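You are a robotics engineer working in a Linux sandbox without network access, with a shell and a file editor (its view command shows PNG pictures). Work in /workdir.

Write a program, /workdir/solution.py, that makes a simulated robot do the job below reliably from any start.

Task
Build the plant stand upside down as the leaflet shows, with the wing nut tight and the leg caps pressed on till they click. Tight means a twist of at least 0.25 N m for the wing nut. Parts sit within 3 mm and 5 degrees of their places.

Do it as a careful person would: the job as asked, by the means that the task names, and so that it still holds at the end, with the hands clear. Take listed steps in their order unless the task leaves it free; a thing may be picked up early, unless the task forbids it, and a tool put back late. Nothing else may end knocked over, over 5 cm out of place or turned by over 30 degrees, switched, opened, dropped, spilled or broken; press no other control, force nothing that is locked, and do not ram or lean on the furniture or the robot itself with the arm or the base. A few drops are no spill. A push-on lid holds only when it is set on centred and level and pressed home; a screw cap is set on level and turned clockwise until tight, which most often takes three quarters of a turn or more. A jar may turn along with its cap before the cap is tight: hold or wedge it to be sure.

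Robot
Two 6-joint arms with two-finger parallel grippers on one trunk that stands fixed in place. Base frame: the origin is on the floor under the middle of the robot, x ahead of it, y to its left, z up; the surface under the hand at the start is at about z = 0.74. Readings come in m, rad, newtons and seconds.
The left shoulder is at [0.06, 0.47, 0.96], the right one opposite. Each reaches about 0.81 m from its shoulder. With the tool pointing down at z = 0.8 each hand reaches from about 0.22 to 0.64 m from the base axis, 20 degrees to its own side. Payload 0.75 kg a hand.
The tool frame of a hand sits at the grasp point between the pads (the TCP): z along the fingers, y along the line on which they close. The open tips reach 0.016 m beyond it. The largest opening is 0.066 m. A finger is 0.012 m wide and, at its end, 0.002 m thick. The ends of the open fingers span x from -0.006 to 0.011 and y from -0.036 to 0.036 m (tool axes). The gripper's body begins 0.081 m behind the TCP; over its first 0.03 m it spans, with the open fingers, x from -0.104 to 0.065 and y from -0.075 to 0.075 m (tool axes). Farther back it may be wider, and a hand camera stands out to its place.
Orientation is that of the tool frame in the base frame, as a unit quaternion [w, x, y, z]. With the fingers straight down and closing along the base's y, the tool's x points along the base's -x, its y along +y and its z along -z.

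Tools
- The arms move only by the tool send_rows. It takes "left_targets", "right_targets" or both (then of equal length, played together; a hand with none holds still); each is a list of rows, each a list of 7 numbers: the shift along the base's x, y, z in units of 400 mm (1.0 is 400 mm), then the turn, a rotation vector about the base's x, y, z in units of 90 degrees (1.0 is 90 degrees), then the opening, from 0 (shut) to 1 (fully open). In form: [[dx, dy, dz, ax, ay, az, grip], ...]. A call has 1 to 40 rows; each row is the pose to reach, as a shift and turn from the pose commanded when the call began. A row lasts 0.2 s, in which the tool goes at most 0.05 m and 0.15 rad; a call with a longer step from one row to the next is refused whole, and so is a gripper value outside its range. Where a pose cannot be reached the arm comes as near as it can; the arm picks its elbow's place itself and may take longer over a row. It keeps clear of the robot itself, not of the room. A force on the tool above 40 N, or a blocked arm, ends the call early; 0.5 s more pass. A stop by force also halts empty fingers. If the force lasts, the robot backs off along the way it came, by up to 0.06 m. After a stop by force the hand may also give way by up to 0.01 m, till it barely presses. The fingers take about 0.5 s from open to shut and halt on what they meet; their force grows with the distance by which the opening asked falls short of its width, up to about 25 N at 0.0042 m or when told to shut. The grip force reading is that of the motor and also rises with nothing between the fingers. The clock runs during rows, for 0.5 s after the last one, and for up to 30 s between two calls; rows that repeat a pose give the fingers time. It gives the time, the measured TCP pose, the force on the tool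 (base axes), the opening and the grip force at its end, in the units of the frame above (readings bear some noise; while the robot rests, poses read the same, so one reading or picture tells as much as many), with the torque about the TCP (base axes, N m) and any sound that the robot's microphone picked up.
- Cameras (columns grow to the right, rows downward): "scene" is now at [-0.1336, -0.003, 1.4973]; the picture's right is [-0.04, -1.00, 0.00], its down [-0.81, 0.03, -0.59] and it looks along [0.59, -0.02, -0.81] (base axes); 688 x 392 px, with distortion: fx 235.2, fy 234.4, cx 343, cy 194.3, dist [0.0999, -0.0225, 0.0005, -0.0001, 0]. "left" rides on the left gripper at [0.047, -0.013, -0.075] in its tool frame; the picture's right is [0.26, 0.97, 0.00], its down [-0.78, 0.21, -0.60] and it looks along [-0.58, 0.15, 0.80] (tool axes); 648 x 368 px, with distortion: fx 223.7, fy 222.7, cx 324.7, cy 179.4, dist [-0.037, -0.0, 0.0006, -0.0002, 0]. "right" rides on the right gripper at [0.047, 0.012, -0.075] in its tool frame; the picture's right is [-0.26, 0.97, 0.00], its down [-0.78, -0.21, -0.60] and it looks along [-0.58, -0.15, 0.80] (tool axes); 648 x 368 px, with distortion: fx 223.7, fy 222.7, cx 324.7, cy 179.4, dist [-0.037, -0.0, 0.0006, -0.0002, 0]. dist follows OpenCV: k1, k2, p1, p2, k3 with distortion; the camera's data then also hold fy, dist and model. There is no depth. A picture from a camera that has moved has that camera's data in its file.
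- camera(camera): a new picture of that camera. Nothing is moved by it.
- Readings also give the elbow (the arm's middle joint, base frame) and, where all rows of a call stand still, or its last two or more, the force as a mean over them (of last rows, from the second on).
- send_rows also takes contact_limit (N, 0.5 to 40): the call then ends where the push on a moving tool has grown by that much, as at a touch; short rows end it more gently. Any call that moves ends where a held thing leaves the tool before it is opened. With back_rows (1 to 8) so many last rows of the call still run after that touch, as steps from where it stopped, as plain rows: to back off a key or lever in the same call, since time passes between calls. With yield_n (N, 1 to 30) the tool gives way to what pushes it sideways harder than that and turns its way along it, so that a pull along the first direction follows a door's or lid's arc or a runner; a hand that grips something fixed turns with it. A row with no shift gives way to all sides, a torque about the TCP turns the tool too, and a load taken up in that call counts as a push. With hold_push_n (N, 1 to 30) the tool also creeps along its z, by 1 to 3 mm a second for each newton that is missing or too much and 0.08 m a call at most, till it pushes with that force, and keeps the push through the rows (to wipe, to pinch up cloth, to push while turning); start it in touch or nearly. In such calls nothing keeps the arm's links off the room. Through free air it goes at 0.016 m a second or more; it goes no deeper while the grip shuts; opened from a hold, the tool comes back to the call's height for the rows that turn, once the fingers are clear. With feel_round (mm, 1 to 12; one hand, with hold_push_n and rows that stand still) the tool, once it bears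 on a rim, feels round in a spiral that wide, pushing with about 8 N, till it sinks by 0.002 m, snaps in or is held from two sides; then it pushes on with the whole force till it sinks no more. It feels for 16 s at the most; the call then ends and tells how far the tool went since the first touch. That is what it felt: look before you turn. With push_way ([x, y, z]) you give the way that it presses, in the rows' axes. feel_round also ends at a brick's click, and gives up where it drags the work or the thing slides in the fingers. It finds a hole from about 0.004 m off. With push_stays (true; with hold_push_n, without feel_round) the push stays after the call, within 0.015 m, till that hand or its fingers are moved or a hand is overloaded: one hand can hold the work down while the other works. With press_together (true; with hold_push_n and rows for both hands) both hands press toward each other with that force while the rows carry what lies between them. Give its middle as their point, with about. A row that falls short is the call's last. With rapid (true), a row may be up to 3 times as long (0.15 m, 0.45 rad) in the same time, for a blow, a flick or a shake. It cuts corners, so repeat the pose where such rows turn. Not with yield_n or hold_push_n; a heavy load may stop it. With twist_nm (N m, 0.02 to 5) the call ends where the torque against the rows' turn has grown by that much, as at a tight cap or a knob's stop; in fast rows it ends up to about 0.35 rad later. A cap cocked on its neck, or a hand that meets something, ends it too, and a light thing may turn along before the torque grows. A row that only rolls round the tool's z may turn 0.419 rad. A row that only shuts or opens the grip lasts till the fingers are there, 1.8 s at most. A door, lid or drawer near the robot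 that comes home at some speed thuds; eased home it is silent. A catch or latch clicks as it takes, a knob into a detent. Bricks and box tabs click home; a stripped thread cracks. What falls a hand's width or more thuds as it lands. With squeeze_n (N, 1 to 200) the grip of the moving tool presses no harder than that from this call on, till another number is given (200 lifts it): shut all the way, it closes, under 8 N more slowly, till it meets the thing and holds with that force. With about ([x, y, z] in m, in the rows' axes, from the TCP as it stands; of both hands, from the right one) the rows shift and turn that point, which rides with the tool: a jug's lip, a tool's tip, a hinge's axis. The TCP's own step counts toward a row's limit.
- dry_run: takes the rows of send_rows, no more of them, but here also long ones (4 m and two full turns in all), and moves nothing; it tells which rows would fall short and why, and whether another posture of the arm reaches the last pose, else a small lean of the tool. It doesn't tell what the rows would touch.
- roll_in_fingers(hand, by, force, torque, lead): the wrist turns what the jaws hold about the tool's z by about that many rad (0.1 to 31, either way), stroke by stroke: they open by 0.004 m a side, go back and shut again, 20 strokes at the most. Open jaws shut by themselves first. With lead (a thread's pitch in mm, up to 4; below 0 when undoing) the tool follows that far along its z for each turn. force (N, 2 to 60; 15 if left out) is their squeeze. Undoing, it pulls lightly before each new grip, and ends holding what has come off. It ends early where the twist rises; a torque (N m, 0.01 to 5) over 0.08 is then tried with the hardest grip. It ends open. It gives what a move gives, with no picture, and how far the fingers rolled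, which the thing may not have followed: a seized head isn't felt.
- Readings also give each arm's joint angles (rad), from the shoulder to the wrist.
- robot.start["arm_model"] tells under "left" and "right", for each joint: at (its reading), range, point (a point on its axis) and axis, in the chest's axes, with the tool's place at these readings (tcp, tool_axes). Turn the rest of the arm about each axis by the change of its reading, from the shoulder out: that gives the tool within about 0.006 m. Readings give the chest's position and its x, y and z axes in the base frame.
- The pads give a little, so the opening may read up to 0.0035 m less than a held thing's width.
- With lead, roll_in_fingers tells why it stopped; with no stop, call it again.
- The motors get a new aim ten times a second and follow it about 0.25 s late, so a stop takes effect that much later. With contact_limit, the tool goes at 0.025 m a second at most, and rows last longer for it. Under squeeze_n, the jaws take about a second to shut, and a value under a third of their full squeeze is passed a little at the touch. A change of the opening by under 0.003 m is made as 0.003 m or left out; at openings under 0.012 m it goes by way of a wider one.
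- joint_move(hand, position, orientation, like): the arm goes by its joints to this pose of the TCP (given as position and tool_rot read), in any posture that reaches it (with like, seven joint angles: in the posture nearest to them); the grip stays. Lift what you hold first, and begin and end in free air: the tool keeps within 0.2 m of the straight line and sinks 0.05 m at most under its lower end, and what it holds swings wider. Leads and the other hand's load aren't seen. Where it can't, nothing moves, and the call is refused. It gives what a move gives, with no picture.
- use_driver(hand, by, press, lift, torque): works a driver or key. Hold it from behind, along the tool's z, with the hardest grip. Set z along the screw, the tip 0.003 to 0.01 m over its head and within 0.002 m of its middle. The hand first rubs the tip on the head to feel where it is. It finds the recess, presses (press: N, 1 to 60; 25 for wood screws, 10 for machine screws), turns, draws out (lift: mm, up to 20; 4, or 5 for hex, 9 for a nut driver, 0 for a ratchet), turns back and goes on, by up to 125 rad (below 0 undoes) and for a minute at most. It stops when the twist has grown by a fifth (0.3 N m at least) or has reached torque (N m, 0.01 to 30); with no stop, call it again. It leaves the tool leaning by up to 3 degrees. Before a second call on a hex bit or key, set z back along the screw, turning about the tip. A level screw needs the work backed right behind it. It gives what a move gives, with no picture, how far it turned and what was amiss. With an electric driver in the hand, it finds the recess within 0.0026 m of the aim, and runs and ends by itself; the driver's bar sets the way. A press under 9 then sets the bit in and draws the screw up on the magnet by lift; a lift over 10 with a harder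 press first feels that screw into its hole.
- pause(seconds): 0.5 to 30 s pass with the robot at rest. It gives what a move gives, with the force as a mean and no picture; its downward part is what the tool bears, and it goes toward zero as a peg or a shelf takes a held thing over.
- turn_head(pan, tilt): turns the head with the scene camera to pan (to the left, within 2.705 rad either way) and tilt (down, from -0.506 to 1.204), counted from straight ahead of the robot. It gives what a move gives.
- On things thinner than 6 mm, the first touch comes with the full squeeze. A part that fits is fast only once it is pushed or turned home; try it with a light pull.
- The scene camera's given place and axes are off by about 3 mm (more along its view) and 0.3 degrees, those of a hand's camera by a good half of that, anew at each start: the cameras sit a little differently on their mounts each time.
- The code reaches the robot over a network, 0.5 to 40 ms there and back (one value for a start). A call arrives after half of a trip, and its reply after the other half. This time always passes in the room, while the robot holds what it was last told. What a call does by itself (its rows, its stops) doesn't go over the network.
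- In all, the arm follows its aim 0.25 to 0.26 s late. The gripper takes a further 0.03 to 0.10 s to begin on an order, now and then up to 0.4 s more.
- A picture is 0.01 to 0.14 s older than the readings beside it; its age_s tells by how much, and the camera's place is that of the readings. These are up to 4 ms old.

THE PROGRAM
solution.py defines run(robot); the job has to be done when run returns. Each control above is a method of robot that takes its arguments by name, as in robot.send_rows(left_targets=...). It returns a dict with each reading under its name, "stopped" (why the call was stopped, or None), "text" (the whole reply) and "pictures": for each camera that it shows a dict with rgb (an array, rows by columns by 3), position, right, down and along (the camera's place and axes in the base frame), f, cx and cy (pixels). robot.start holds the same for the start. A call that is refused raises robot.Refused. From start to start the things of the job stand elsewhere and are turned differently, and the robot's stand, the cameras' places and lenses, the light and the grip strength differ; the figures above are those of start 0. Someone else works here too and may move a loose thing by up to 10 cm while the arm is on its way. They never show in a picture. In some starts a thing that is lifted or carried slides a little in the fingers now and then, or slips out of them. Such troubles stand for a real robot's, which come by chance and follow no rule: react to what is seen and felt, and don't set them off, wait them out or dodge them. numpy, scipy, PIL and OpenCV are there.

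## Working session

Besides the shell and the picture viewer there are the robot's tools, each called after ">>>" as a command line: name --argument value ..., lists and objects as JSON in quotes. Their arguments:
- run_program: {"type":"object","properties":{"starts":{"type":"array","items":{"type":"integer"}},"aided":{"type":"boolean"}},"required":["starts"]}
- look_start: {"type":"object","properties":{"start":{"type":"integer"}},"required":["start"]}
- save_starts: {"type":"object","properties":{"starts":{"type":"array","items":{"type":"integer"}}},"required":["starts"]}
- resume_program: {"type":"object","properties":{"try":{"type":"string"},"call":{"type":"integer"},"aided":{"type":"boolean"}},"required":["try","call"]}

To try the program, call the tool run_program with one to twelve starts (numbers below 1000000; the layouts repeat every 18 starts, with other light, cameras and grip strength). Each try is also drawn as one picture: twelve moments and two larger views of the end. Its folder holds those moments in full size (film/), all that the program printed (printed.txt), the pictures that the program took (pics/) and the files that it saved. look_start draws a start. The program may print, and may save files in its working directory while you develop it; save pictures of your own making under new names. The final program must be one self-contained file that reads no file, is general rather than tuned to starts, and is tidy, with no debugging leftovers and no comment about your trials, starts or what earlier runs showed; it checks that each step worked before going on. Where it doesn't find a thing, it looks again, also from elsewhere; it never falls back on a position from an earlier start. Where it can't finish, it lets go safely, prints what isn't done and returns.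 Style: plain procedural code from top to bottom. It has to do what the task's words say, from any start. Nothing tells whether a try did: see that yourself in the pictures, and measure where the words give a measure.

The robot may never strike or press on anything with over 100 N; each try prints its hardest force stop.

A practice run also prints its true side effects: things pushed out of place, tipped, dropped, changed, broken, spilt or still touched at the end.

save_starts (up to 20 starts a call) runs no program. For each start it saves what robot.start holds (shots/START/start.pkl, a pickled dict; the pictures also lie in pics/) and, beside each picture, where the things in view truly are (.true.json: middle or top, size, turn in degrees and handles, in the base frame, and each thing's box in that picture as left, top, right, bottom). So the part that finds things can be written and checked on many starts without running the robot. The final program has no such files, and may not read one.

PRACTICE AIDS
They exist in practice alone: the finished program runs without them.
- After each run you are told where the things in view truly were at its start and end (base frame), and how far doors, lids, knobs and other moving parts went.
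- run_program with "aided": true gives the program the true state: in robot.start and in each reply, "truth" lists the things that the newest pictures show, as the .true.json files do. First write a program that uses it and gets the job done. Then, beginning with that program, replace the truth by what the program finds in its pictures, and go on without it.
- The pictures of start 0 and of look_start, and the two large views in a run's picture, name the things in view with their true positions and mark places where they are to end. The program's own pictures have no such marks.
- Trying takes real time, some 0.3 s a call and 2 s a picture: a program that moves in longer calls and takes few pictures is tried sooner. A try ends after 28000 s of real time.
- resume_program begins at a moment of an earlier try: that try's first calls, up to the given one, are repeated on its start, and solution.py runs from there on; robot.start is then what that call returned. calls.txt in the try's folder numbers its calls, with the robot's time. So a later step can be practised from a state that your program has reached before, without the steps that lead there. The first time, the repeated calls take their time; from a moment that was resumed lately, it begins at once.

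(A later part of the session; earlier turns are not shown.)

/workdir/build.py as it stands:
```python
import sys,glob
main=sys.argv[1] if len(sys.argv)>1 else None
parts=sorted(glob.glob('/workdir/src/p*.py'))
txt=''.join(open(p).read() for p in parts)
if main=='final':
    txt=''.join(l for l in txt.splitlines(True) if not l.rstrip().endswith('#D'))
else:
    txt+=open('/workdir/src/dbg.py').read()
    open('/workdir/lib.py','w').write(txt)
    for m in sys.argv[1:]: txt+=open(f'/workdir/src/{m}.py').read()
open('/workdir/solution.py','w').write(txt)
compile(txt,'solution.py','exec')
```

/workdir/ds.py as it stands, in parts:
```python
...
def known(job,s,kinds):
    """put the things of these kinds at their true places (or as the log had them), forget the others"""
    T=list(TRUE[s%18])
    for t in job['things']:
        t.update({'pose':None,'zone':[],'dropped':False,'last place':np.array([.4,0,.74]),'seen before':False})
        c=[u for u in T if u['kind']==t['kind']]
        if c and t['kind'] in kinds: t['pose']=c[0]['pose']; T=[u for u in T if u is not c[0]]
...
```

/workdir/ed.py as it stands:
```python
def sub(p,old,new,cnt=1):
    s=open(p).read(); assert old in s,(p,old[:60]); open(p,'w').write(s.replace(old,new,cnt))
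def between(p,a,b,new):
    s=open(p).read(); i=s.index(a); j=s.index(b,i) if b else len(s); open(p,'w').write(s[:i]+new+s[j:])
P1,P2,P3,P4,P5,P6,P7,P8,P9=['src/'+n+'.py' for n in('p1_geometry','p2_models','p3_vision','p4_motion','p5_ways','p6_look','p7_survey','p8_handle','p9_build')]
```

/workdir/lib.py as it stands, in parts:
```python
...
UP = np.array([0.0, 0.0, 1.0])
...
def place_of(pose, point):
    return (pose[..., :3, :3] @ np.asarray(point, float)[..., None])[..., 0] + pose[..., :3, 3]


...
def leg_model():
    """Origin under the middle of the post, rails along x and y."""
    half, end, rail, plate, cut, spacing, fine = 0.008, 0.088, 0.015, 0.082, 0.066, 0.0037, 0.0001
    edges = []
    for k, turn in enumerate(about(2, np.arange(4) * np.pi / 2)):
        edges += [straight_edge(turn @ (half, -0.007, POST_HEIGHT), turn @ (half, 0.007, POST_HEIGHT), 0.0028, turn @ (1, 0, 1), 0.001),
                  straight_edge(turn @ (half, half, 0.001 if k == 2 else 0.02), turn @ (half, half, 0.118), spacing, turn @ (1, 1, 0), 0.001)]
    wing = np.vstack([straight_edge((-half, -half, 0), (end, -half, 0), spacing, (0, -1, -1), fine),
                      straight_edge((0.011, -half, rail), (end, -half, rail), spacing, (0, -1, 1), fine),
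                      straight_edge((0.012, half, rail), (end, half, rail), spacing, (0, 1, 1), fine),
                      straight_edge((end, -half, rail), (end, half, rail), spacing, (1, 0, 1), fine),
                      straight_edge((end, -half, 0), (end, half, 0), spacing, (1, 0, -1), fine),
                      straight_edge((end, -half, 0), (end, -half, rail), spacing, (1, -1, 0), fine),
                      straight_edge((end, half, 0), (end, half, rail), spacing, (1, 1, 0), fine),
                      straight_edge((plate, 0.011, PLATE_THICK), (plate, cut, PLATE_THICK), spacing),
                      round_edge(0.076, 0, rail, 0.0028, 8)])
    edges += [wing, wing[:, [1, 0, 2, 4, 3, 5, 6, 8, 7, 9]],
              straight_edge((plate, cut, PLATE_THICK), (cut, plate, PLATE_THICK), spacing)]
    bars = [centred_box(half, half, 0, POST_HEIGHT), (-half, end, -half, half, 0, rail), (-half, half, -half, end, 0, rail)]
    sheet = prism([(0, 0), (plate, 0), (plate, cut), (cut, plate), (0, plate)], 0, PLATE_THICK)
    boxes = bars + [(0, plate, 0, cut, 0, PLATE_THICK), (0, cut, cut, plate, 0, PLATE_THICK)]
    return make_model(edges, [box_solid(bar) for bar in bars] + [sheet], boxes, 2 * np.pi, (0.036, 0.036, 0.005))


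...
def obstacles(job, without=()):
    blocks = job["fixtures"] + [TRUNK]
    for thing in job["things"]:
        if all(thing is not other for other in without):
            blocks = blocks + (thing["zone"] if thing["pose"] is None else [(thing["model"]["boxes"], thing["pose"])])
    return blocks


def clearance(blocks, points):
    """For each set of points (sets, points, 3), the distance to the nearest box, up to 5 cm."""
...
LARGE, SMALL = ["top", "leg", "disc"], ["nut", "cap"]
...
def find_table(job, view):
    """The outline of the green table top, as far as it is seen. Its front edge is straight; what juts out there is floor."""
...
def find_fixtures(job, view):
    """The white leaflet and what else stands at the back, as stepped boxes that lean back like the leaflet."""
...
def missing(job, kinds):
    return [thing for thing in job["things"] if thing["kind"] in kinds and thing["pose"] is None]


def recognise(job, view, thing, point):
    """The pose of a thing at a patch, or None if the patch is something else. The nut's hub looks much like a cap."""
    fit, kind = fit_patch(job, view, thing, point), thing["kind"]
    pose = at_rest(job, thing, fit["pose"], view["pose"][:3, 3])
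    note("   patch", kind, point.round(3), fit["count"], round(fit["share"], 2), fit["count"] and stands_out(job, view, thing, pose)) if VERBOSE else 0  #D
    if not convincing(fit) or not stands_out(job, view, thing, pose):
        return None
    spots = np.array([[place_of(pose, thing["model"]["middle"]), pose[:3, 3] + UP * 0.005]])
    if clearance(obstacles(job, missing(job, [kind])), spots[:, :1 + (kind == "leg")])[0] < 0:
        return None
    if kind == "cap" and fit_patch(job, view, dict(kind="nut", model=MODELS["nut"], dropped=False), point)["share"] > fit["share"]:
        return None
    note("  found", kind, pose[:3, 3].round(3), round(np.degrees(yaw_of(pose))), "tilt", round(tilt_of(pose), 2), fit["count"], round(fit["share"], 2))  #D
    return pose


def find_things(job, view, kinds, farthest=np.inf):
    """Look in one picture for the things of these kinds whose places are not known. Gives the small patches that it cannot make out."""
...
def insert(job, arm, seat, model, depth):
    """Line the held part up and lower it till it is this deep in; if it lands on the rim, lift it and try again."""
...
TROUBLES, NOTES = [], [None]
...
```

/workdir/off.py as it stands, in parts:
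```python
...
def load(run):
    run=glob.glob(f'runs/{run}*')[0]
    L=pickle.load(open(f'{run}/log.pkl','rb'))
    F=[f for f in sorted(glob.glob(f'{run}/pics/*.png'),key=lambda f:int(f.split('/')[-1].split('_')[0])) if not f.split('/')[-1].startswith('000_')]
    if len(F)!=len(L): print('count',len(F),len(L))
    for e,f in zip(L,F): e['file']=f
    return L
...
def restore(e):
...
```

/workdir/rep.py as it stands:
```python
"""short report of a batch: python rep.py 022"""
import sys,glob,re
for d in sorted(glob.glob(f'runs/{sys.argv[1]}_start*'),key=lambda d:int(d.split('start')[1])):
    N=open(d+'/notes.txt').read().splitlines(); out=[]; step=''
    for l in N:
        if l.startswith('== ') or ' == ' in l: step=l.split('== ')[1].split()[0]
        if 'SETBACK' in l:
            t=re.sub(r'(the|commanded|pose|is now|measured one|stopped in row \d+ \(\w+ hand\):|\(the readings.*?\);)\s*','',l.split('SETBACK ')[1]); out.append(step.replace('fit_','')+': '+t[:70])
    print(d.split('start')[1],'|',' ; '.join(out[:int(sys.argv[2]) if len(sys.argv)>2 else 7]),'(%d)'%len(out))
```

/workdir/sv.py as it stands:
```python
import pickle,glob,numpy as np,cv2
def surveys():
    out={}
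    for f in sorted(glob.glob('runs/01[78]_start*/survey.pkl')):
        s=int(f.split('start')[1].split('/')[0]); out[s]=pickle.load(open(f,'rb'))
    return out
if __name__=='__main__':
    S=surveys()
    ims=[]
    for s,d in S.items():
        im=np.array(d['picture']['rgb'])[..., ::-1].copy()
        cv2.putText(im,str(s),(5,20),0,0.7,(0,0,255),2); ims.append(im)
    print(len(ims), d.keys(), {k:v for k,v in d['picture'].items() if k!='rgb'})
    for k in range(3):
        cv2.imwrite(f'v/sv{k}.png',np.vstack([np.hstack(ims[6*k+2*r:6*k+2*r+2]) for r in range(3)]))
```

```bash
cd /workdir && python - <<'E'
from ed import *
sub(P7,'''    spots = np.array([[place_of(pose, thing["model"]["middle"]), pose[:3, 3] + UP * 0.005]])
    if clearance(obstacles(job, missing(job, [kind])), spots[:, :1 + (kind == "leg")])[0] < 0:
''','''    if clearance(obstacles(job, missing(job, [kind])), place_of(pose, thing["model"]["middle"])[None, None])[0] < 0:
''')
sub(P2,"(0.036, 0.036, 0.005))","(0.036, 0.036, 0.001))")
E
grep -n '"middle"' src/*.py | cut -c1-150 | head -40; python build.py xrun
cat > v/s5.py <<'E'
import sys; sys.path.insert(0,'.')
from ds import *
import lib,io
lib.NOTES[0]=io.StringIO()
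for r in sys.argv[1:]:
    L=load(r); s=int(r.split('start')[1]); print(r)
    job,_,v=restore(L[0]); known(job,s,[]); find_table(job,v); find_fixtures(job,v); find_things(job,v,LARGE); things=job['things']; table,fix=job['table'],job['fixtures']
    for e in [e for e in L if e['arm'] is not None and e['arm']['calibrated']][:30]:
        j,arm,v=restore(e); j.update(table=table,fixtures=fix,things=things,top=things[0])
        before=[t['pose'] is not None for t in things]
        d=find_things(j,v,LARGE+SMALL,0.45)
        print(' ',e['call']+1,[(t['kind'],t['pose'][:2,3].round(3).tolist()) for t,b in zip(things,before) if not b and t['pose'] is not None],'doubts',np.round(d,2)[:,:2].tolist() if d else '')
        if not missing(j,LARGE+SMALL): break
    print(' missing',[t['kind'] for t in missing(j,LARGE+SMALL)])
E
python v/s5.py 030_start150 030_start161 030_start164
```

```text
src/p3_vision.py:174:        trial = turned(pose, yaw, model["middle"])
src/p6_look.py:61:    fit = refine(well_lit(view, place_of(pose, thing["model"]["middle"])), model or thing["model"], inverse(view["pose"]) @ pose,
src/p6_look.py:77:    trials = sweep(well_lit(view, place_of(pose, thing["model"]["middle"])), thing["model"], pose, span, yaws)[:3]
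src/p7_survey.py:116:        pose = shifted(rest, np.r_[(point - place_of(rest, model["middle"]))[:2], floor])
src/p7_survey.py:125:    ray = place_of(pose, thing["model"]["middle"]) - eye
src/p7_survey.py:131:    floor = TABLE + TOP_THICK if thing["kind"] == "top" else support_height(job, place_of(pose, thing["model"]["middle"]))
src/p7_survey.py:147:    if support_height(job, place_of(pose, thing["model"]["middle"])) > TABLE:
src/p7_survey.py:163:    if clearance(obstacles(job, missing(job, [kind])), place_of(pose, thing["model"]["middle"])[None, None])[0] < 0:
src/p7_survey.py:253:    place = np.r_[place_of(thing["pose"], thing["model"]["middle"])[:2], TABLE]
src/p7_survey.py:261:    pose, eye, middle = thing["pose"], view["pose"][:3, 3], thing["model"]["middle"]
src/p7_survey.py:294:    points = apply(inverse(view["pose"]) @ pose, round_edge(*thing["model"]["middle"][:2], height, radius, 16)[:, :3])
src/p8_handle.py:154:    arm.update(load=thing, grasp=grasp, pinch=place_of(grasp, TIP) if thing["kind"] == "leg" else thing["model"]["middle"])
src/p8_handle.py:222:    size = np.linalg.norm((thing["model"]["points"] - thing["model"]["middle"])[:, :2], axis=1).max()
src/p8_handle.py:229:    tipped = shifted(rest, -place_of(rest, thing["model"]["middle"]) * (1, 1, 0))
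src/p8_handle.py:247:    kind, hand, middle = thing["kind"], arm["hand"], thing["model"]["middle"]
src/p8_handle.py:344:    grasps = inverse(pose) @ shifted(FISHING_GRASPS, place_of(pose, thing["model"]["middle"]))
src/p8_handle.py:367:    return upright(*place_of(pose, thing["model"]["middle"])[:2], max(TABLE, lowest_of(thing, pose)), np.arctan2(pose[1, 0], pose
src/p8_handle.py:372:    return ground @ shifted(rest, -place_of(rest, thing["model"]["middle"]) * (1, 1, 0))
src/p8_handle.py:377:    lid = frame(on_ground(cap)[:3, :3], place_of(pose, cap["model"]["middle"]) + UP * CAP_HEIGHT / 2)
030_start150
  37 [('cap', [0.221, 0.022])] doubts [[0.22, 0.02]]
  40 [('cap', [0.458, -0.193]), ('cap', [0.404, -0.433]), ('cap', [0.268, -0.37])] doubts [[0.41, -0.44], [0.46, -0.19], [0.27, -0.38]]
  43 [] doubts 
  47 [('disc', [0.251, 0.493])] doubts 
  49 [('nut', [0.4, 0.371])] doubts 
 missing []
030_start161
  38 [] doubts 
  41 [('cap', [0.418, -0.399]), ('cap', [0.599, -0.236]), ('cap', [0.386, -0.342])] doubts [[0.42, -0.4], [0.39, -0.34], [0.6, -0.23], [0.26, -0.5], [0.27, -0.49]]
  45 [] doubts 
  47 [('nut', [0.662, 0.244])] doubts 
  51 [] doubts 
  54 [] doubts [[0.53, 0.48]]
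  57 [] doubts 
  60 [] doubts 
  63 [] doubts [[0.27, -0.49]]
  67 [] doubts [[0.46, 0.15]]
  69 [] doubts 
  74 [] doubts [[0.27, -0.49]]
  76 [] doubts 
  79 [] doubts 
  82 [] doubts 
  86 [] doubts 
  89 [] doubts 
  92 [] doubts [[0.27, -0.49]]
  95 [] doubts [[0.52, 0.47]]
  97 [] doubts 
  101 [] doubts 
  105 [] doubts 
  107 [] doubts [[0.53, 0.47]]
  110 [] doubts 
  114 [] doubts 
  117 [] doubts 
  121 [] doubts 
  125 [] doubts 
  128 [] doubts 
  131 [] doubts [[0.27, -0.49]]
 missing ['cap']
030_start164
  37 [] doubts 
  40 [('cap', [0.371, -0.236]), ('cap', [0.404, -0.384]), ('cap', [0.592, -0.199])] doubts [[0.37, -0.24], [0.4, -0.39], [0.6, -0.2]]
  44 [] doubts [[0.57, 0.25], [0.4, 0.05], [0.57, 0.25]]
  48 [] doubts 
  52 [('nut', [0.649, 0.45])] doubts 
  55 [] doubts 
  58 [('cap', [0.527, -0.553])] doubts 
 missing []
```

>>> run_program --starts '[161,150,164,170,171,172,173,174,175,179,182,186]'

```text
start 161: the program ran to its end; ended at 1536 s after 787 calls; force stops 0; side effects: none; picture: runs/031_start161/film.png
truly, at the start (base frame, m): oak top middle [0.407, -0.125, 0.764], turned -79.0 degrees; short gold leg middle [0.399, 0.099, 0.8], turned 27.0 degrees; short gold leg middle [0.577, -0.495, 0.8], turned -3.0 degrees; short gold leg middle [0.387, -0.551, 0.8], turned 147.0 degrees; short gold leg middle [0.552, 0.126, 0.8], turned 122.0 degrees; clamp disc middle [0.431, 0.308, 0.748], turned -135.0 degrees; leg cap middle [0.257, -0.493, 0.75], turned 14.0 degrees; leg cap middle [0.38, -0.341, 0.75], turned 153.0 degrees; leg cap middle [0.412, -0.398, 0.75], turned -52.0 degrees; leg cap middle [0.591, -0.237, 0.75], turned -17.0 degrees; wing nut middle [0.663, 0.243, 0.753], turned -9.0 degrees
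truly, at the end (base frame, m): oak top middle [0.346, 0.0, 0.764], turned -88.0 degrees; short gold leg middle [0.401, 0.06, 0.82], turned -177.0 degrees; short gold leg middle [0.291, -0.059, 0.82], turned 2.0 degrees; short gold leg middle [0.405, -0.054, 0.82], turned 92.0 degrees; short gold leg middle [0.286, 0.056, 0.82], turned -88.0 degrees; clamp disc middle [0.346, 0.0, 0.771], turned -178.0 degrees; leg cap middle [0.446, -0.093, 0.876], turned 2.0 degrees; leg cap middle [0.439, 0.102, 0.876], turned -178.0 degrees; leg cap middle [0.253, -0.1, 0.876], turned 3.0 degrees; leg cap middle [0.245, 0.094, 0.876], turned 2.0 degrees; wing nut middle [0.346, 0.0, 0.791], turned 151.0 degrees; stop pin middle [0.32, 0.84, 0.77], turned -90.0 degrees; stop pin middle [0.37, 0.84, 0.77], turned -90.0 degrees; stop pin middle [0.42, 0.84, 0.77], turned -90.0 degrees; stop pin middle [0.32, 0.89, 0.77], turned -90.0 degrees; pin holder middle [0.37, 0.865, 0.751], turned -90.0 degrees
The stand is built.
3 setbacks

start 150: the program ran to its end; ended at 1163 s after 582 calls; force stops 0; side effects: none; picture: runs/031_start150/film.png
truly, at the start (base frame, m): oak top middle [0.39, 0.008, 0.764], turned -90.0 degrees; short gold leg middle [0.28, 0.255, 0.8], turned -73.0 degrees; short gold leg middle [0.468, -0.33, 0.8], turned -94.0 degrees; short gold leg middle [0.31, -0.211, 0.8], turned 86.0 degrees; short gold leg middle [0.451, 0.251, 0.8], turned -6.0 degrees; clamp disc middle [0.246, 0.493, 0.748], turned 127.0 degrees; leg cap middle [0.267, -0.369, 0.75], turned 103.0 degrees; leg cap middle [0.218, 0.023, 0.75], turned -28.0 degrees; leg cap middle [0.457, -0.192, 0.75], turned 78.0 degrees; leg cap middle [0.403, -0.431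, 0.75], turned -77.0 degrees; wing nut middle [0.395, 0.372, 0.753], turned 44.0 degrees; leaflet middle [0.691, -0.081, 0.873], turned -92.0 degrees
truly, at the end (base frame, m): oak top middle [0.345, 0.0, 0.764], turned -91.0 degrees; short gold leg middle [0.403, 0.055, 0.82], turned 179.0 degrees; short gold leg middle [0.286, -0.055, 0.82], turned -1.0 degrees; short gold leg middle [0.4, -0.058, 0.82], turned 89.0 degrees; short gold leg middle [0.289, 0.058, 0.82], turned -92.0 degrees; clamp disc middle [0.345, 0.0, 0.771], turned 113.0 degrees; leg cap middle [0.439, -0.099, 0.876], turned 88.0 degrees; leg cap middle [0.444, 0.094, 0.876], turned -2.0 degrees; leg cap middle [0.25, 0.099, 0.876], turned 88.0 degrees; leg cap middle [0.245, -0.094, 0.876], turned -3.0 degrees; wing nut middle [0.345, 0.0, 0.791], turned 149.0 degrees
The stand is built.
2 setbacks

start 164: the program ran to its end; ended at 1361 s after 685 calls; force stops 0; side effects: none; picture: runs/031_start164/film.png
truly, at the start (base frame, m): oak top middle [0.533, -0.041, 0.764], turned -87.0 degrees; short gold leg middle [0.468, 0.184, 0.8], turned -40.0 degrees; short gold leg middle [0.6, -0.415, 0.8], turned -84.0 degrees; short gold leg middle [0.494, -0.232, 0.8], turned -86.0 degrees; short gold leg middle [0.659, 0.263, 0.8], turned 30.0 degrees; clamp disc middle [0.471, 0.399, 0.748], turned -49.0 degrees; leg cap middle [0.531, -0.554, 0.75], turned 26.0 degrees; leg cap middle [0.408, -0.386, 0.75], turned -124.0 degrees; leg cap middle [0.375, -0.237, 0.75], turned -146.0 degrees; leg cap middle [0.594, -0.201, 0.75], turned 165.0 degrees; wing nut middle [0.642, 0.449, 0.753], turned 118.0 degrees
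truly, at the end (base frame, m): oak top middle [0.403, -0.001, 0.764], turned -90.0 degrees; short gold leg middle [0.46, 0.057, 0.82], turned -180.0 degrees; short gold leg middle [0.347, -0.058, 0.82], turned 0.0 degrees; short gold leg middle [0.461, -0.057, 0.82], turned 91.0 degrees; short gold leg middle [0.347, 0.056, 0.82], turned -90.0 degrees; clamp disc middle [0.404, -0.001, 0.771], turned 20.0 degrees; leg cap middle [0.307, -0.098, 0.876], turned 91.0 degrees; leg cap middle [0.502, -0.097, 0.876], turned -179.0 degrees; leg cap middle [0.307, 0.096, 0.876], turned -179.0 degrees; leg cap middle [0.499, 0.097, 0.876], turned -90.0 degrees; wing nut middle [0.403, -0.001, 0.791], turned -29.0 degrees; stop pin middle [0.42, 0.94, 0.77], turned -90.0 degrees
The stand is built.
3 setbacks

start 170: the program ran to its end; ended at 1852 s after 889 calls; force stops 0; side effects: none; picture: runs/031_start170/film.png
truly, at the start (base frame, m): oak top middle [0.4, 0.032, 0.764], turned -86.0 degrees; short gold leg middle [0.37, 0.254, 0.8], turned 33.0 degrees; short gold leg middle [0.414, -0.216, 0.8], turned -101.0 degrees; short gold leg middle [0.572, -0.235, 0.8], turned 123.0 degrees; short gold leg middle [0.528, 0.258, 0.8], turned -126.0 degrees; clamp disc middle [0.377, 0.47, 0.748], turned -121.0 degrees; leg cap middle [0.301, -0.179, 0.75], turned 169.0 degrees; leg cap middle [0.328, -0.321, 0.75], turned -158.0 degrees; leg cap middle [0.423, -0.348, 0.75], turned 67.0 degrees; leg cap middle [0.302, -0.46, 0.75], turned -63.0 degrees; wing nut middle [0.509, 0.378, 0.753], turned -30.0 degrees
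truly, at the end (base frame, m): oak top middle [0.36, -0.009, 0.764], turned -86.0 degrees; short gold leg middle [0.413, 0.052, 0.82], turned -175.0 degrees; short gold leg middle [0.422, -0.062, 0.82], turned 94.0 degrees; short gold leg middle [0.308, -0.071, 0.82], turned 4.0 degrees; short gold leg middle [0.3, 0.043, 0.82], turned -86.0 degrees; clamp disc middle [0.36, -0.009, 0.771], turned 176.0 degrees; leg cap middle [0.345, 0.343, 0.75], turned -148.0 degrees; leg cap middle [0.429, 0.344, 0.75], turned -68.0 degrees; leg cap middle [0.315, -0.299, 0.75], turned 140.0 degrees; leg cap middle [0.464, -0.099, 0.876], turned -86.0 degrees; wing nut middle [0.36, -0.009, 0.791], turned 156.0 degrees
Stopped, because the top is not where it was. Not done: a cap, a cap, a cap.
9 setbacks

start 171: the program ran to its end; ended at 1457 s after 732 calls; force stops 0; side effects: none; picture: runs/031_start171/film.png
truly, at the start (base frame, m): oak top middle [0.451, -0.098, 0.764], turned -94.0 degrees; short gold leg middle [0.328, 0.13, 0.8], turned -148.0 degrees; short gold leg middle [0.313, -0.325, 0.8], turned -144.0 degrees; short gold leg middle [0.518, -0.378, 0.8], turned 164.0 degrees; short gold leg middle [0.511, 0.128, 0.8], turned 11.0 degrees; clamp disc middle [0.337, 0.39, 0.748], turned -99.0 degrees; leg cap middle [0.399, -0.435, 0.75], turned 133.0 degrees; leg cap middle [0.46, -0.506, 0.75], turned 82.0 degrees; leg cap middle [0.417, -0.371, 0.75], turned -78.0 degrees; leg cap middle [0.28, -0.485, 0.75], turned -58.0 degrees; wing nut middle [0.516, 0.228, 0.753], turned 117.0 degrees; leaflet middle [0.721, -0.117, 0.873], turned -93.0 degrees
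truly, at the end (base frame, m): oak top middle [0.353, 0.011, 0.764], turned -94.0 degrees; short gold leg middle [0.413, 0.065, 0.82], turned 176.0 degrees; short gold leg middle [0.406, -0.05, 0.82], turned 86.0 degrees; short gold leg middle [0.292, -0.042, 0.82], turned -4.0 degrees; short gold leg middle [0.3, 0.072, 0.82], turned -94.0 degrees; clamp disc middle [0.352, 0.012, 0.771], turned -147.0 degrees; leg cap middle [0.456, 0.102, 0.876], turned -94.0 degrees; leg cap middle [0.25, -0.079, 0.876], turned 176.0 degrees; leg cap middle [0.263, 0.115, 0.876], turned -94.0 degrees; leg cap middle [0.443, -0.093, 0.876], turned -4.0 degrees; wing nut middle [0.353, 0.011, 0.791], turned -30.0 degrees; stop pin middle [0.27, 0.89, 0.77], turned -90.0 degrees; stop pin middle [0.32, 0.89, 0.77], turned -90.0 degrees; stop pin middle [0.37, 0.89, 0.77], turned -90.0 degrees; pin holder middle [0.32, 0.915, 0.751], turned -90.0 degrees; stop pin middle [0.27, 0.94, 0.77], turned -90.0 degrees
The stand is built.
0 setbacks

start 172: the program ran to its end; ended at 1205 s after 608 calls; force stops 0; side effects: none; picture: runs/031_start172/film.png
truly, at the start (base frame, m): oak top middle [0.474, -0.06, 0.764], turned 77.0 degrees; short gold leg middle [0.39, 0.202, 0.8], turned -91.0 degrees; short gold leg middle [0.429, -0.307, 0.8], turned 20.0 degrees; short gold leg middle [0.689, -0.444, 0.8], turned -111.0 degrees; short gold leg middle [0.688, 0.243, 0.8], turned -127.0 degrees; clamp disc middle [0.518, 0.368, 0.748], turned -136.0 degrees; leg cap middle [0.559, -0.284, 0.75], turned 70.0 degrees; leg cap middle [0.503, -0.483, 0.75], turned 176.0 degrees; leg cap middle [0.619, -0.249, 0.75], turned 94.0 degrees; leg cap middle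 [0.369, -0.44, 0.75], turned -63.0 degrees; wing nut middle [0.545, 0.256, 0.753], turned -111.0 degrees
truly, at the end (base frame, m): oak top middle [0.369, -0.003, 0.764], turned 80.0 degrees; short gold leg middle [0.435, 0.044, 0.82], turned 171.0 degrees; short gold leg middle [0.416, -0.069, 0.82], turned 81.0 degrees; short gold leg middle [0.304, -0.05, 0.82], turned -10.0 degrees; short gold leg middle [0.323, 0.062, 0.82], turned -100.0 degrees; clamp disc middle [0.37, -0.003, 0.771], turned 169.0 degrees; leg cap middle [0.291, 0.109, 0.876], turned 80.0 degrees; leg cap middle [0.258, -0.083, 0.876], turned -100.0 degrees; leg cap middle [0.481, 0.077, 0.876], turned 170.0 degrees; leg cap middle [0.449, -0.115, 0.876], turned -10.0 degrees; wing nut middle [0.369, -0.003, 0.791], turned 141.0 degrees; stop pin middle [0.37, 0.89, 0.77], turned -90.0 degrees; stop pin middle [0.42, 0.89, 0.77], turned -90.0 degrees; stop pin middle [0.47, 0.89, 0.77], turned -90.0 degrees; stop pin middle [0.37, 0.94, 0.77], turned -90.0 degrees; pin holder middle [0.42, 0.915, 0.751], turned -90.0 degrees
The stand is built.
0 setbacks

start 173: the program ran to its end; ended at 1316 s after 642 calls; force stops 0; side effects: none; picture: runs/031_start173/film.png
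truly, at the start (base frame, m): oak top middle [0.479, -0.01, 0.764], turned -91.0 degrees; short gold leg middle [0.362, 0.199, 0.8], turned 156.0 degrees; short gold leg middle [0.394, -0.225, 0.8], turned -24.0 degrees; short gold leg middle [0.36, -0.536, 0.8], turned 121.0 degrees; short gold leg middle [0.508, 0.251, 0.8], turned -171.0 degrees; clamp disc middle [0.42, 0.442, 0.748], turned -140.0 degrees; leg cap middle [0.612, -0.435, 0.75], turned 177.0 degrees; leg cap middle [0.644, -0.245, 0.75], turned 8.0 degrees; leg cap middle [0.399, -0.431, 0.75], turned -63.0 degrees; leg cap middle [0.296, -0.398, 0.75], turned 114.0 degrees; wing nut middle [0.627, 0.336, 0.753], turned -31.0 degrees; leaflet middle [0.75, 0.003, 0.873], turned -85.0 degrees
truly, at the end (base frame, m): oak top middle [0.345, 0.004, 0.764], turned -91.0 degrees; short gold leg middle [0.404, 0.059, 0.82], turned 179.0 degrees; short gold leg middle [0.288, -0.051, 0.82], turned -1.0 degrees; short gold leg middle [0.401, -0.054, 0.82], turned 89.0 degrees; short gold leg middle [0.289, 0.062, 0.82], turned -91.0 degrees; clamp disc middle [0.346, 0.004, 0.771], turned -176.0 degrees; leg cap middle [0.247, -0.09, 0.876], turned -91.0 degrees; leg cap middle [0.445, 0.098, 0.876], turned 89.0 degrees; leg cap middle [0.441, -0.095, 0.876], turned -1.0 degrees; leg cap middle [0.25, 0.103, 0.876], turned 179.0 degrees; wing nut middle [0.345, 0.004, 0.791], turned 136.0 degrees; stop pin middle [0.32, 0.94, 0.77], turned -90.0 degrees; stop pin middle [0.37, 0.94, 0.77], turned -90.0 degrees; stop pin middle [0.42, 0.94, 0.77], turned -90.0 degrees
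The stand is built.
1 setbacks

start 174: the program ran to its end; ended at 1383 s after 700 calls; force stops 1, the hardest at 50 N; side effects: none; picture: runs/031_start174/film.png
truly, at the start (base frame, m): oak top middle [0.537, 0.084, 0.764], turned -100.0 degrees; short gold leg middle [0.388, 0.396, 0.8], turned -109.0 degrees; short gold leg middle [0.408, -0.193, 0.8], turned 125.0 degrees; short gold leg middle [0.677, -0.224, 0.8], turned 171.0 degrees; short gold leg middle [0.618, 0.3, 0.8], turned -76.0 degrees; clamp disc middle [0.464, 0.568, 0.748], turned -85.0 degrees; leg cap middle [0.476, -0.374, 0.75], turned 114.0 degrees; leg cap middle [0.453, -0.423, 0.75], turned 95.0 degrees; leg cap middle [0.511, -0.247, 0.75], turned -79.0 degrees; leg cap middle [0.511, -0.291, 0.75], turned -74.0 degrees; wing nut middle [0.618, 0.428, 0.753], turned 71.0 degrees
truly, at the end (base frame, m): oak top middle [0.394, 0.039, 0.764], turned -101.0 degrees; short gold leg middle [0.46, 0.085, 0.82], turned 169.0 degrees; short gold leg middle [0.439, -0.027, 0.82], turned 79.0 degrees; short gold leg middle [0.327, -0.006, 0.82], turned -11.0 degrees; short gold leg middle [0.349, 0.105, 0.82], turned -101.0 degrees; clamp disc middle [0.394, 0.039, 0.771], turned -161.0 degrees; leg cap middle [0.471, -0.074, 0.876], turned 170.0 degrees; leg cap middle [0.321, -0.221, 0.75], turned 130.0 degrees; leg cap middle [0.378, 0.26, 0.75], turned -13.0 degrees; leg cap middle [0.462, 0.261, 0.75], turned -29.0 degrees; wing nut middle [0.394, 0.039, 0.791], turned 168.0 degrees
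Stopped, because the place of the cap is out of reach. Not done: a cap, a cap, a cap.
12 setbacks

start 175: the program ran to its end; ended at 1218 s after 631 calls; force stops 0; side effects: none; picture: runs/031_start175/film.png
truly, at the start (base frame, m): oak top middle [0.42, 0.034, 0.764], turned -99.0 degrees; short gold leg middle [0.351, 0.256, 0.8], turned 3.0 degrees; short gold leg middle [0.323, -0.213, 0.8], turned -148.0 degrees; short gold leg middle [0.52, -0.265, 0.8], turned 1.0 degrees; short gold leg middle [0.508, 0.306, 0.8], turned 2.0 degrees; clamp disc middle [0.433, 0.454, 0.748], turned 172.0 degrees; leg cap middle [0.418, -0.284, 0.75], turned 84.0 degrees; leg cap middle [0.441, -0.357, 0.75], turned 120.0 degrees; leg cap middle [0.344, -0.375, 0.75], turned -123.0 degrees; leg cap middle [0.284, -0.436, 0.75], turned 7.0 degrees; wing nut middle [0.656, 0.329, 0.753], turned 149.0 degrees
truly, at the end (base frame, m): oak top middle [0.369, 0.023, 0.764], turned -98.0 degrees; short gold leg middle [0.434, 0.071, 0.82], turned 172.0 degrees; short gold leg middle [0.417, -0.042, 0.82], turned 82.0 degrees; short gold leg middle [0.304, -0.026, 0.82], turned -8.0 degrees; short gold leg middle [0.32, 0.087, 0.82], turned -98.0 degrees; clamp disc middle [0.369, 0.022, 0.771], turned 118.0 degrees; leg cap middle [0.286, 0.132, 0.876], turned 82.0 degrees; leg cap middle [0.259, -0.06, 0.876], turned 172.0 degrees; leg cap middle [0.479, 0.105, 0.876], turned -9.0 degrees; leg cap middle [0.451, -0.087, 0.876], turned 82.0 degrees; wing nut middle [0.369, 0.023, 0.791], turned -83.0 degrees
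The stand is built.
0 setbacks

start 179: the program ran to its end; ended at 1390 s after 456 calls; force stops 0; side effects: none; picture: runs/031_start179/film.png
truly, at the start (base frame, m): oak top middle [0.407, -0.125, 0.764], turned -79.0 degrees; short gold leg middle [0.399, 0.099, 0.8], turned 27.0 degrees; short gold leg middle [0.577, -0.495, 0.8], turned -3.0 degrees; short gold leg middle [0.387, -0.551, 0.8], turned 147.0 degrees; short gold leg middle [0.552, 0.126, 0.8], turned 122.0 degrees; clamp disc middle [0.431, 0.308, 0.748], turned -135.0 degrees; leg cap middle [0.257, -0.493, 0.75], turned 14.0 degrees; leg cap middle [0.38, -0.341, 0.75], turned 153.0 degrees; leg cap middle [0.412, -0.398, 0.75], turned -52.0 degrees; leg cap middle [0.591, -0.237, 0.75], turned -17.0 degrees; wing nut middle [0.663, 0.243, 0.753], turned -9.0 degrees
truly, at the end (base frame, m): oak top middle [0.407, -0.125, 0.764], turned -79.0 degrees; short gold leg middle [0.399, 0.099, 0.8], turned 27.0 degrees; short gold leg middle [0.577, -0.495, 0.8], turned -3.0 degrees; short gold leg middle [0.387, -0.551, 0.8], turned 147.0 degrees; short gold leg middle [0.561, 0.029, 0.8], turned 119.0 degrees; clamp disc middle [0.431, 0.308, 0.748], turned -135.0 degrees; leg cap middle [0.257, -0.493, 0.75], turned 14.0 degrees; leg cap middle [0.38, -0.341, 0.75], turned 153.0 degrees; leg cap middle [0.412, -0.398, 0.75], turned -52.0 degrees; leg cap middle [0.591, -0.237, 0.75], turned -17.0 degrees; wing nut middle [0.663, 0.243, 0.753], turned -9.0 degrees; stop pin middle [0.32, 0.84, 0.77], turned -90.0 degrees; stop pin middle [0.37, 0.84, 0.77], turned -90.0 degrees; stop pin middle [0.42, 0.84, 0.77], turned -90.0 degrees; stop pin middle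 [0.32, 0.89, 0.77], turned -90.0 degrees; pin holder middle [0.37, 0.865, 0.751], turned -90.0 degrees
Stopped, because the leg is not to be seen. Not done: finding the parts, placing the top, gathering the parts, sharing out the caps, a leg, a leg, a leg, a leg, the disc, the wing nut, a cap, a cap, a cap, a cap.
8 setbacks

start 182: the program ran to its end; ended at 1313 s after 672 calls; force stops 0; side effects: none; picture: runs/031_start182/film.png
truly, at the start (base frame, m): oak top middle [0.533, -0.041, 0.764], turned -87.0 degrees; short gold leg middle [0.468, 0.184, 0.8], turned -40.0 degrees; short gold leg middle [0.6, -0.415, 0.8], turned -84.0 degrees; short gold leg middle [0.495, -0.232, 0.8], turned -86.0 degrees; short gold leg middle [0.659, 0.263, 0.8], turned 30.0 degrees; clamp disc middle [0.471, 0.399, 0.748], turned -49.0 degrees; leg cap middle [0.531, -0.554, 0.75], turned 26.0 degrees; leg cap middle [0.408, -0.386, 0.75], turned -124.0 degrees; leg cap middle [0.375, -0.237, 0.75], turned -146.0 degrees; leg cap middle [0.594, -0.201, 0.75], turned 165.0 degrees; wing nut middle [0.642, 0.449, 0.753], turned 118.0 degrees
truly, at the end (base frame, m): oak top middle [0.402, 0.0, 0.764], turned -89.0 degrees; short gold leg middle [0.457, 0.058, 0.82], turned -179.0 degrees; short gold leg middle [0.345, -0.059, 0.82], turned 1.0 degrees; short gold leg middle [0.459, -0.056, 0.82], turned 91.0 degrees; short gold leg middle [0.343, 0.056, 0.82], turned -88.0 degrees; clamp disc middle [0.401, 0.0, 0.771], turned -90.0 degrees; leg cap middle [0.306, -0.099, 0.876], turned 91.0 degrees; leg cap middle [0.5, -0.095, 0.876], turned -179.0 degrees; leg cap middle [0.496, 0.099, 0.876], turned -89.0 degrees; leg cap middle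 [0.302, 0.095, 0.876], turned -178.0 degrees; wing nut middle [0.402, 0.0, 0.791], turned -45.0 degrees; stop pin middle [0.42, 0.94, 0.77], turned -90.0 degrees
The stand is built.
2 setbacks

start 186: the program ran to its end; ended at 1242 s after 611 calls; force stops 0; side effects: none; picture: runs/031_start186/film.png
truly, at the start (base frame, m): oak top middle [0.39, 0.008, 0.764], turned -90.0 degrees; short gold leg middle [0.28, 0.255, 0.8], turned -73.0 degrees; short gold leg middle [0.468, -0.33, 0.8], turned -94.0 degrees; short gold leg middle [0.31, -0.211, 0.8], turned 86.0 degrees; short gold leg middle [0.451, 0.251, 0.8], turned -6.0 degrees; clamp disc middle [0.246, 0.493, 0.748], turned 127.0 degrees; leg cap middle [0.267, -0.369, 0.75], turned 103.0 degrees; leg cap middle [0.218, 0.023, 0.75], turned -28.0 degrees; leg cap middle [0.457, -0.192, 0.75], turned 78.0 degrees; leg cap middle [0.403, -0.431, 0.75], turned -77.0 degrees; wing nut middle [0.395, 0.372, 0.753], turned 44.0 degrees; leaflet middle [0.691, -0.081, 0.873], turned -92.0 degrees
truly, at the end (base frame, m): oak top middle [0.346, 0.002, 0.764], turned -90.0 degrees; short gold leg middle [0.404, 0.06, 0.82], turned 180.0 degrees; short gold leg middle [0.29, -0.054, 0.82], turned 0.0 degrees; short gold leg middle [0.403, -0.055, 0.82], turned 90.0 degrees; short gold leg middle [0.29, 0.06, 0.82], turned -90.0 degrees; clamp disc middle [0.347, 0.003, 0.771], turned 98.0 degrees; leg cap middle [0.443, -0.095, 0.876], turned 90.0 degrees; leg cap middle [0.443, 0.1, 0.876], turned -1.0 degrees; leg cap middle [0.25, 0.1, 0.876], turned 89.0 degrees; leg cap middle [0.25, -0.094, 0.876], turned 1.0 degrees; wing nut middle [0.346, 0.002, 0.791], turned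 152.0 degrees
The stand is built.
2 setbacks
```

```bash
cd /workdir && cp -r src old/src_031 && python rep.py 031 | cut -c1-220
```

```text
150 | disc: disc needs anor grasp call 284 ; nut: nut has slipped call 330 (2)
161 | place_top: right arm was stopped: held thing left tool; call 163 ; share_caps: cap needs anor grasp call 304 ; nut: nut has slipped call 541 (3)
164 | share_caps: cap needs anor grasp call 104 ; leg: right arm was stopped: held thing left tool; call 234 ; nut: left arm was stopped: held thing left tool; call 428 (3)
170 | nut: left arm was stopped: held thing left tool; call 425 ; cap: top is not where it was call 596 ; cap: top is not where it was call 633 ; cap: top is not where it was call 676 ; cap: top is not where it was call 
171 |  (0)
172 |  (0)
173 | disc: disc is not where it was call 314 (1)
174 | leg: right arm was stopped: held thing left tool; call 215 ; leg: right arm was stopped: held thing left tool; call 274 ; leg: left arm was stopped: held thing left tool; call 371 ; cap: top is not where it was cal
175 |  (0)
179 | get_bearings: leg has been moved call 50 ; get_bearings: leg is not to be seen call 113 ; get_bearings: leg is not to be seen call 168 ; get_bearings: leg is not to be seen call 222 ; get_bearings: leg is not to be
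182 | leg: right arm was stopped: held thing left tool; call 198 ; nut: left arm was stopped: held thing left tool; call 407 (2)
186 | get_bearings: leg has been moved call 52 ; disc: disc needs anor grasp call 320 (2)
```

```bash
cd /workdir && awk '/== fit_cap/{c++} c>=1' runs/031_start170/notes.txt | cut -c1-200 | head -60; echo ......; awk '/== fit_cap/{c++} c>=1' runs/031_start174/notes.txt | cut -c1-220 | head -70
```

```text
  nut 110 0.87 [0.2 0.2 1. ] == fit_cap call 541 t 50
 took right cap [ 0.303 -0.462  0.74 ] lean 0.01 op 0.0221 [-0.7 -0.9 -0.8] call 548
  hold cap 35 0.67 [ 1.7 -0.3 -0.3 -2.1 -1.3  5.6]
 bring right cap cost 0.06 torque 5.4 r 0.552
  aligned 3 [ 0.3  0.3  1.  -2.6 -6.3  0.7] call 567
  sink 0:13.1 0:8.8
  in [-0.4  0.2  8.9 -2.  -2.5 -0.6]
  sink 0:5.6 0:3.0 0:1.1 0:0.3
  press 10 [ 465.7 -100.9  875.6] [-3.1 -1.7  8.5] 
TEXT heard: snap
  press 15 [ 465.6 -101.   874.3] [ 5.4  3.6 17.4] heard: snap
 inspect cap 93 0.99 [ 0.8 -0.3 -2.2 -4.3  2.2 -4.3] call 580
  cap [ 0.8 -0.3 -2.2 -4.3  2.2 -4.3]
== fit_cap call 580 t 51
 took right cap [ 0.424 -0.35   0.74 ] lean 0.0 op 0.0221 [ 0.2  0.6 -0.1] call 587
 bring right cap cost 0.06 torque 3.8 r 0.415
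  see top 469 0.53 [-0.3  0.2 -0.1  2.9 -4.9  1.2]
SETBACK the top is not where it was call 596
== fit_cap call 596 t 55
  found top [ 0.362 -0.011  0.76 ] 5 tilt 0.0 1416 0.92
 took right cap [ 0.317 -0.301  0.74 ] lean 0.0 op 0.0221 [-0.5  0.5 -0.1] call 611
 took right cap [ 0.317 -0.301  0.74 ] lean 0.0 op 0.0221 [-0.1 -0.5 -0.1] call 620
  felt [22.1 22.1]
  mouth 34.6 [33.6 33.9 35.7 42.1]
 took right cap [ 0.318 -0.301  0.74 ] lean 0.0 op 0.0221 [ 0.1 -0.4 -2.5] call 629
 bring right cap cost 0.06 torque 3.8 r 0.416
  see top 503 0.57 [ 1.4 -0.3 -0.1  6.4 -6.2 -7.7]
SETBACK the top is not where it was call 633
== fit_cap call 633 t 60
  found top [ 0.362 -0.011  0.76 ] 5 tilt 0.0 1423 0.92
 took right cap [ 0.317 -0.299  0.742] lean 0.16 op 0.0224 [-0.6  0.6 -0.7] call 650
 took right cap [ 0.314 -0.301  0.74 ] lean 0.16 op 0.0218 [-0.5  1.2  0.6] call 661
  felt [22.4 21.8]
  mouth 38.9 [36.5 38.  39.8 41.4]
 took right cap [ 0.316 -0.301  0.74 ] lean 0.0 op 0.0221 [0.4 0.6 0.1] call 672
 bring right cap cost 0.06 torque 3.8 r 0.416
  see top 525 0.58 [ 0.8  0.1  0.1  3.2 -4.4 -6.3]
SETBACK the top is not where it was call 676
== fit_cap call 676 t 66
  found top [ 0.362 -0.011  0.76 ] 5 tilt 0.0 1418 0.92
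 took right cap [ 0.317 -0.3    0.74 ] lean 0.0 op 0.0221 [-0.4  1.   0.5] call 691
 took right cap [ 0.316 -0.3    0.74 ] lean 0.0 op 0.0221 [-0.3  0.4  0.5] call 700
  felt [22.1 22.1]
  mouth 33.7 [32.8 32.8 35.6 41. ]
 took right cap [ 0.318 -0.3    0.74 ] lean 0.0 op 0.0221 [0.4 0.1 0.3] call 711
 bring right cap cost 0.06 torque 3.8 r 0.416
  see top 512 0.57 [-0.4 -0.5  0.2  3.3 -5.5  0.1]
SETBACK the top is not where it was call 718
== fit_cap call 718 t 71
  found top [ 0.362 -0.011  0.76 ] 5 tilt 0.0 1421 0.92
 took right cap [ 0.316 -0.301  0.74 ] lean 0.0 op 0.0221 [ 0.3 -0.8 -0.1] call 735
 took right cap [ 0.317 -0.302  0.74 ] lean 0.0 op 0.0221 [-0.   0.2 -0.5] call 744
  felt [22.1 22.1]
  mouth 35.4 [34.2 34.8 36.3 43.4]
 took right cap [ 0.319 -0.301  0.74 ] lean 0.0 op 0.0221 [-0.1 -0.1 -2.1] call 753
 bring right cap cost 0.06 torque 3.8 r 0.417
  see top 520 0.56 [ 1.6 -0.   0.1  2.1 -3.2 -8.2]
SETBACK the top is not where it was call 757
== fit_cap call 757 t 76
  found top [ 0.362 -0.011  0.76 ] 5 tilt 0.0 1420 0.92
......
  nut 115 0.91 [-0.2  0.1  1.1] == fit_cap call 569 t 49
 took right cap [ 0.445 -0.426  0.74 ] lean 0.0 op 0.0221 [0.6 0.1 0.9] call 578
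 bring right cap cost 0.14 torque 5.6 r 0.567
  see top 448 0.54 [ 0.3 -0.5 -0.   4.8  6.  -1.3]
SETBACK the top is not where it was call 588
== fit_cap call 588 t 53
  found top [0.396 0.042 0.76 ] -10 tilt 0.0 1338 0.89
 took right cap [ 0.431 -0.244  0.74 ] lean 0.0 op 0.0221 [-0.1  0.8 -0.3] call 607
 took right cap [ 0.431 -0.244  0.74 ] lean 0.0 op 0.0221 [0.4 0.2 0.4] call 617
  felt [22.1 22.1]
  mouth 45.5 [42.2 43.4 46.7 51.5]
 took right cap [ 0.468 -0.377  0.74 ] lean 0.15 op 0.0221 [-0.2  0.7 -2. ] call 626
 bring right cap cost 0.17 torque 5.5 r 0.575
  aligned 4 [ 0.4 -0.1  0.3 -3.2  1.3  1.3] call 647
  sink 0:17.5 3:12.5 0:8.4
  in [ 0.6 -0.1  8.1 -0.7  3.6 -0.6]
  sink 0:8.1 3:5.1 0:5.1 3:2.5 0:2.1 3:0.4
  press 10 [465.2 -78.  877.2] [ 1.4  1.4 10.9] 
  press 15 [465.4 -77.8 877. ] [-2.6 -1.7 14.4] 
TEXT heard: snap
  press 20 [465.3 -77.9 875.7] [-3.8 -3.4 20.1] heard: snap
 inspect cap 98 0.99 [ 0.8 -0.  -1.8 -6.4 14.8 11. ] call 664
  cap [ 0.8 -0.  -1.8 -6.4 14.8 11. ]
== fit_cap call 664 t 56
 took right cap [ 0.432 -0.244  0.74 ] lean 0.0 op 0.0221 [-0.1 -0.2  0. ] call 671
 bring right cap cost 0.04 torque 4.6 r 0.481
  see top 484 0.54 [ 0.   0.2 -0.7  4.5 -6.6  1.1]
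  found top [0.569 0.661 0.76 ] 33 tilt 0.0 499 0.65
SETBACK the top is not where it was call 682
== fit_cap call 682 t 60
TEXT stopped in row 7 (right hand): the force on the tool passed its limit at 50 N (the readings are from after the stop); the commanded pose is now the measured one
SETBACK the right arm was stopped: stopped in row 7 (right hand): the force on the tool passed its limit at 50 N (the readings are from after the stop); the commanded pose is now the measured one call 685
== fit_cap call 685 t 60
  sink 0:147.6 0:144.9 0:142.1 0:138.8 0:137.2 0:136.2 3:132.1 0:132.1 3:132.2 6:132.1
TEXT heard: thud
SETBACK the place of the cap is out of reach call 699
== fit_cap call 699 t 61
SETBACK the place of the cap is out of reach call 699
== fit_cap call 699 t 61
SETBACK the place of the cap is out of reach call 699
== fit_cap call 699 t 61
SETBACK the place of the cap is out of reach call 699
== fit_cap call 699 t 61
SETBACK the place of the cap is out of reach call 699
== fit_cap call 699 t 61
SETBACK the place of the cap is out of reach call 699
== withdraw call 699 t 61
```

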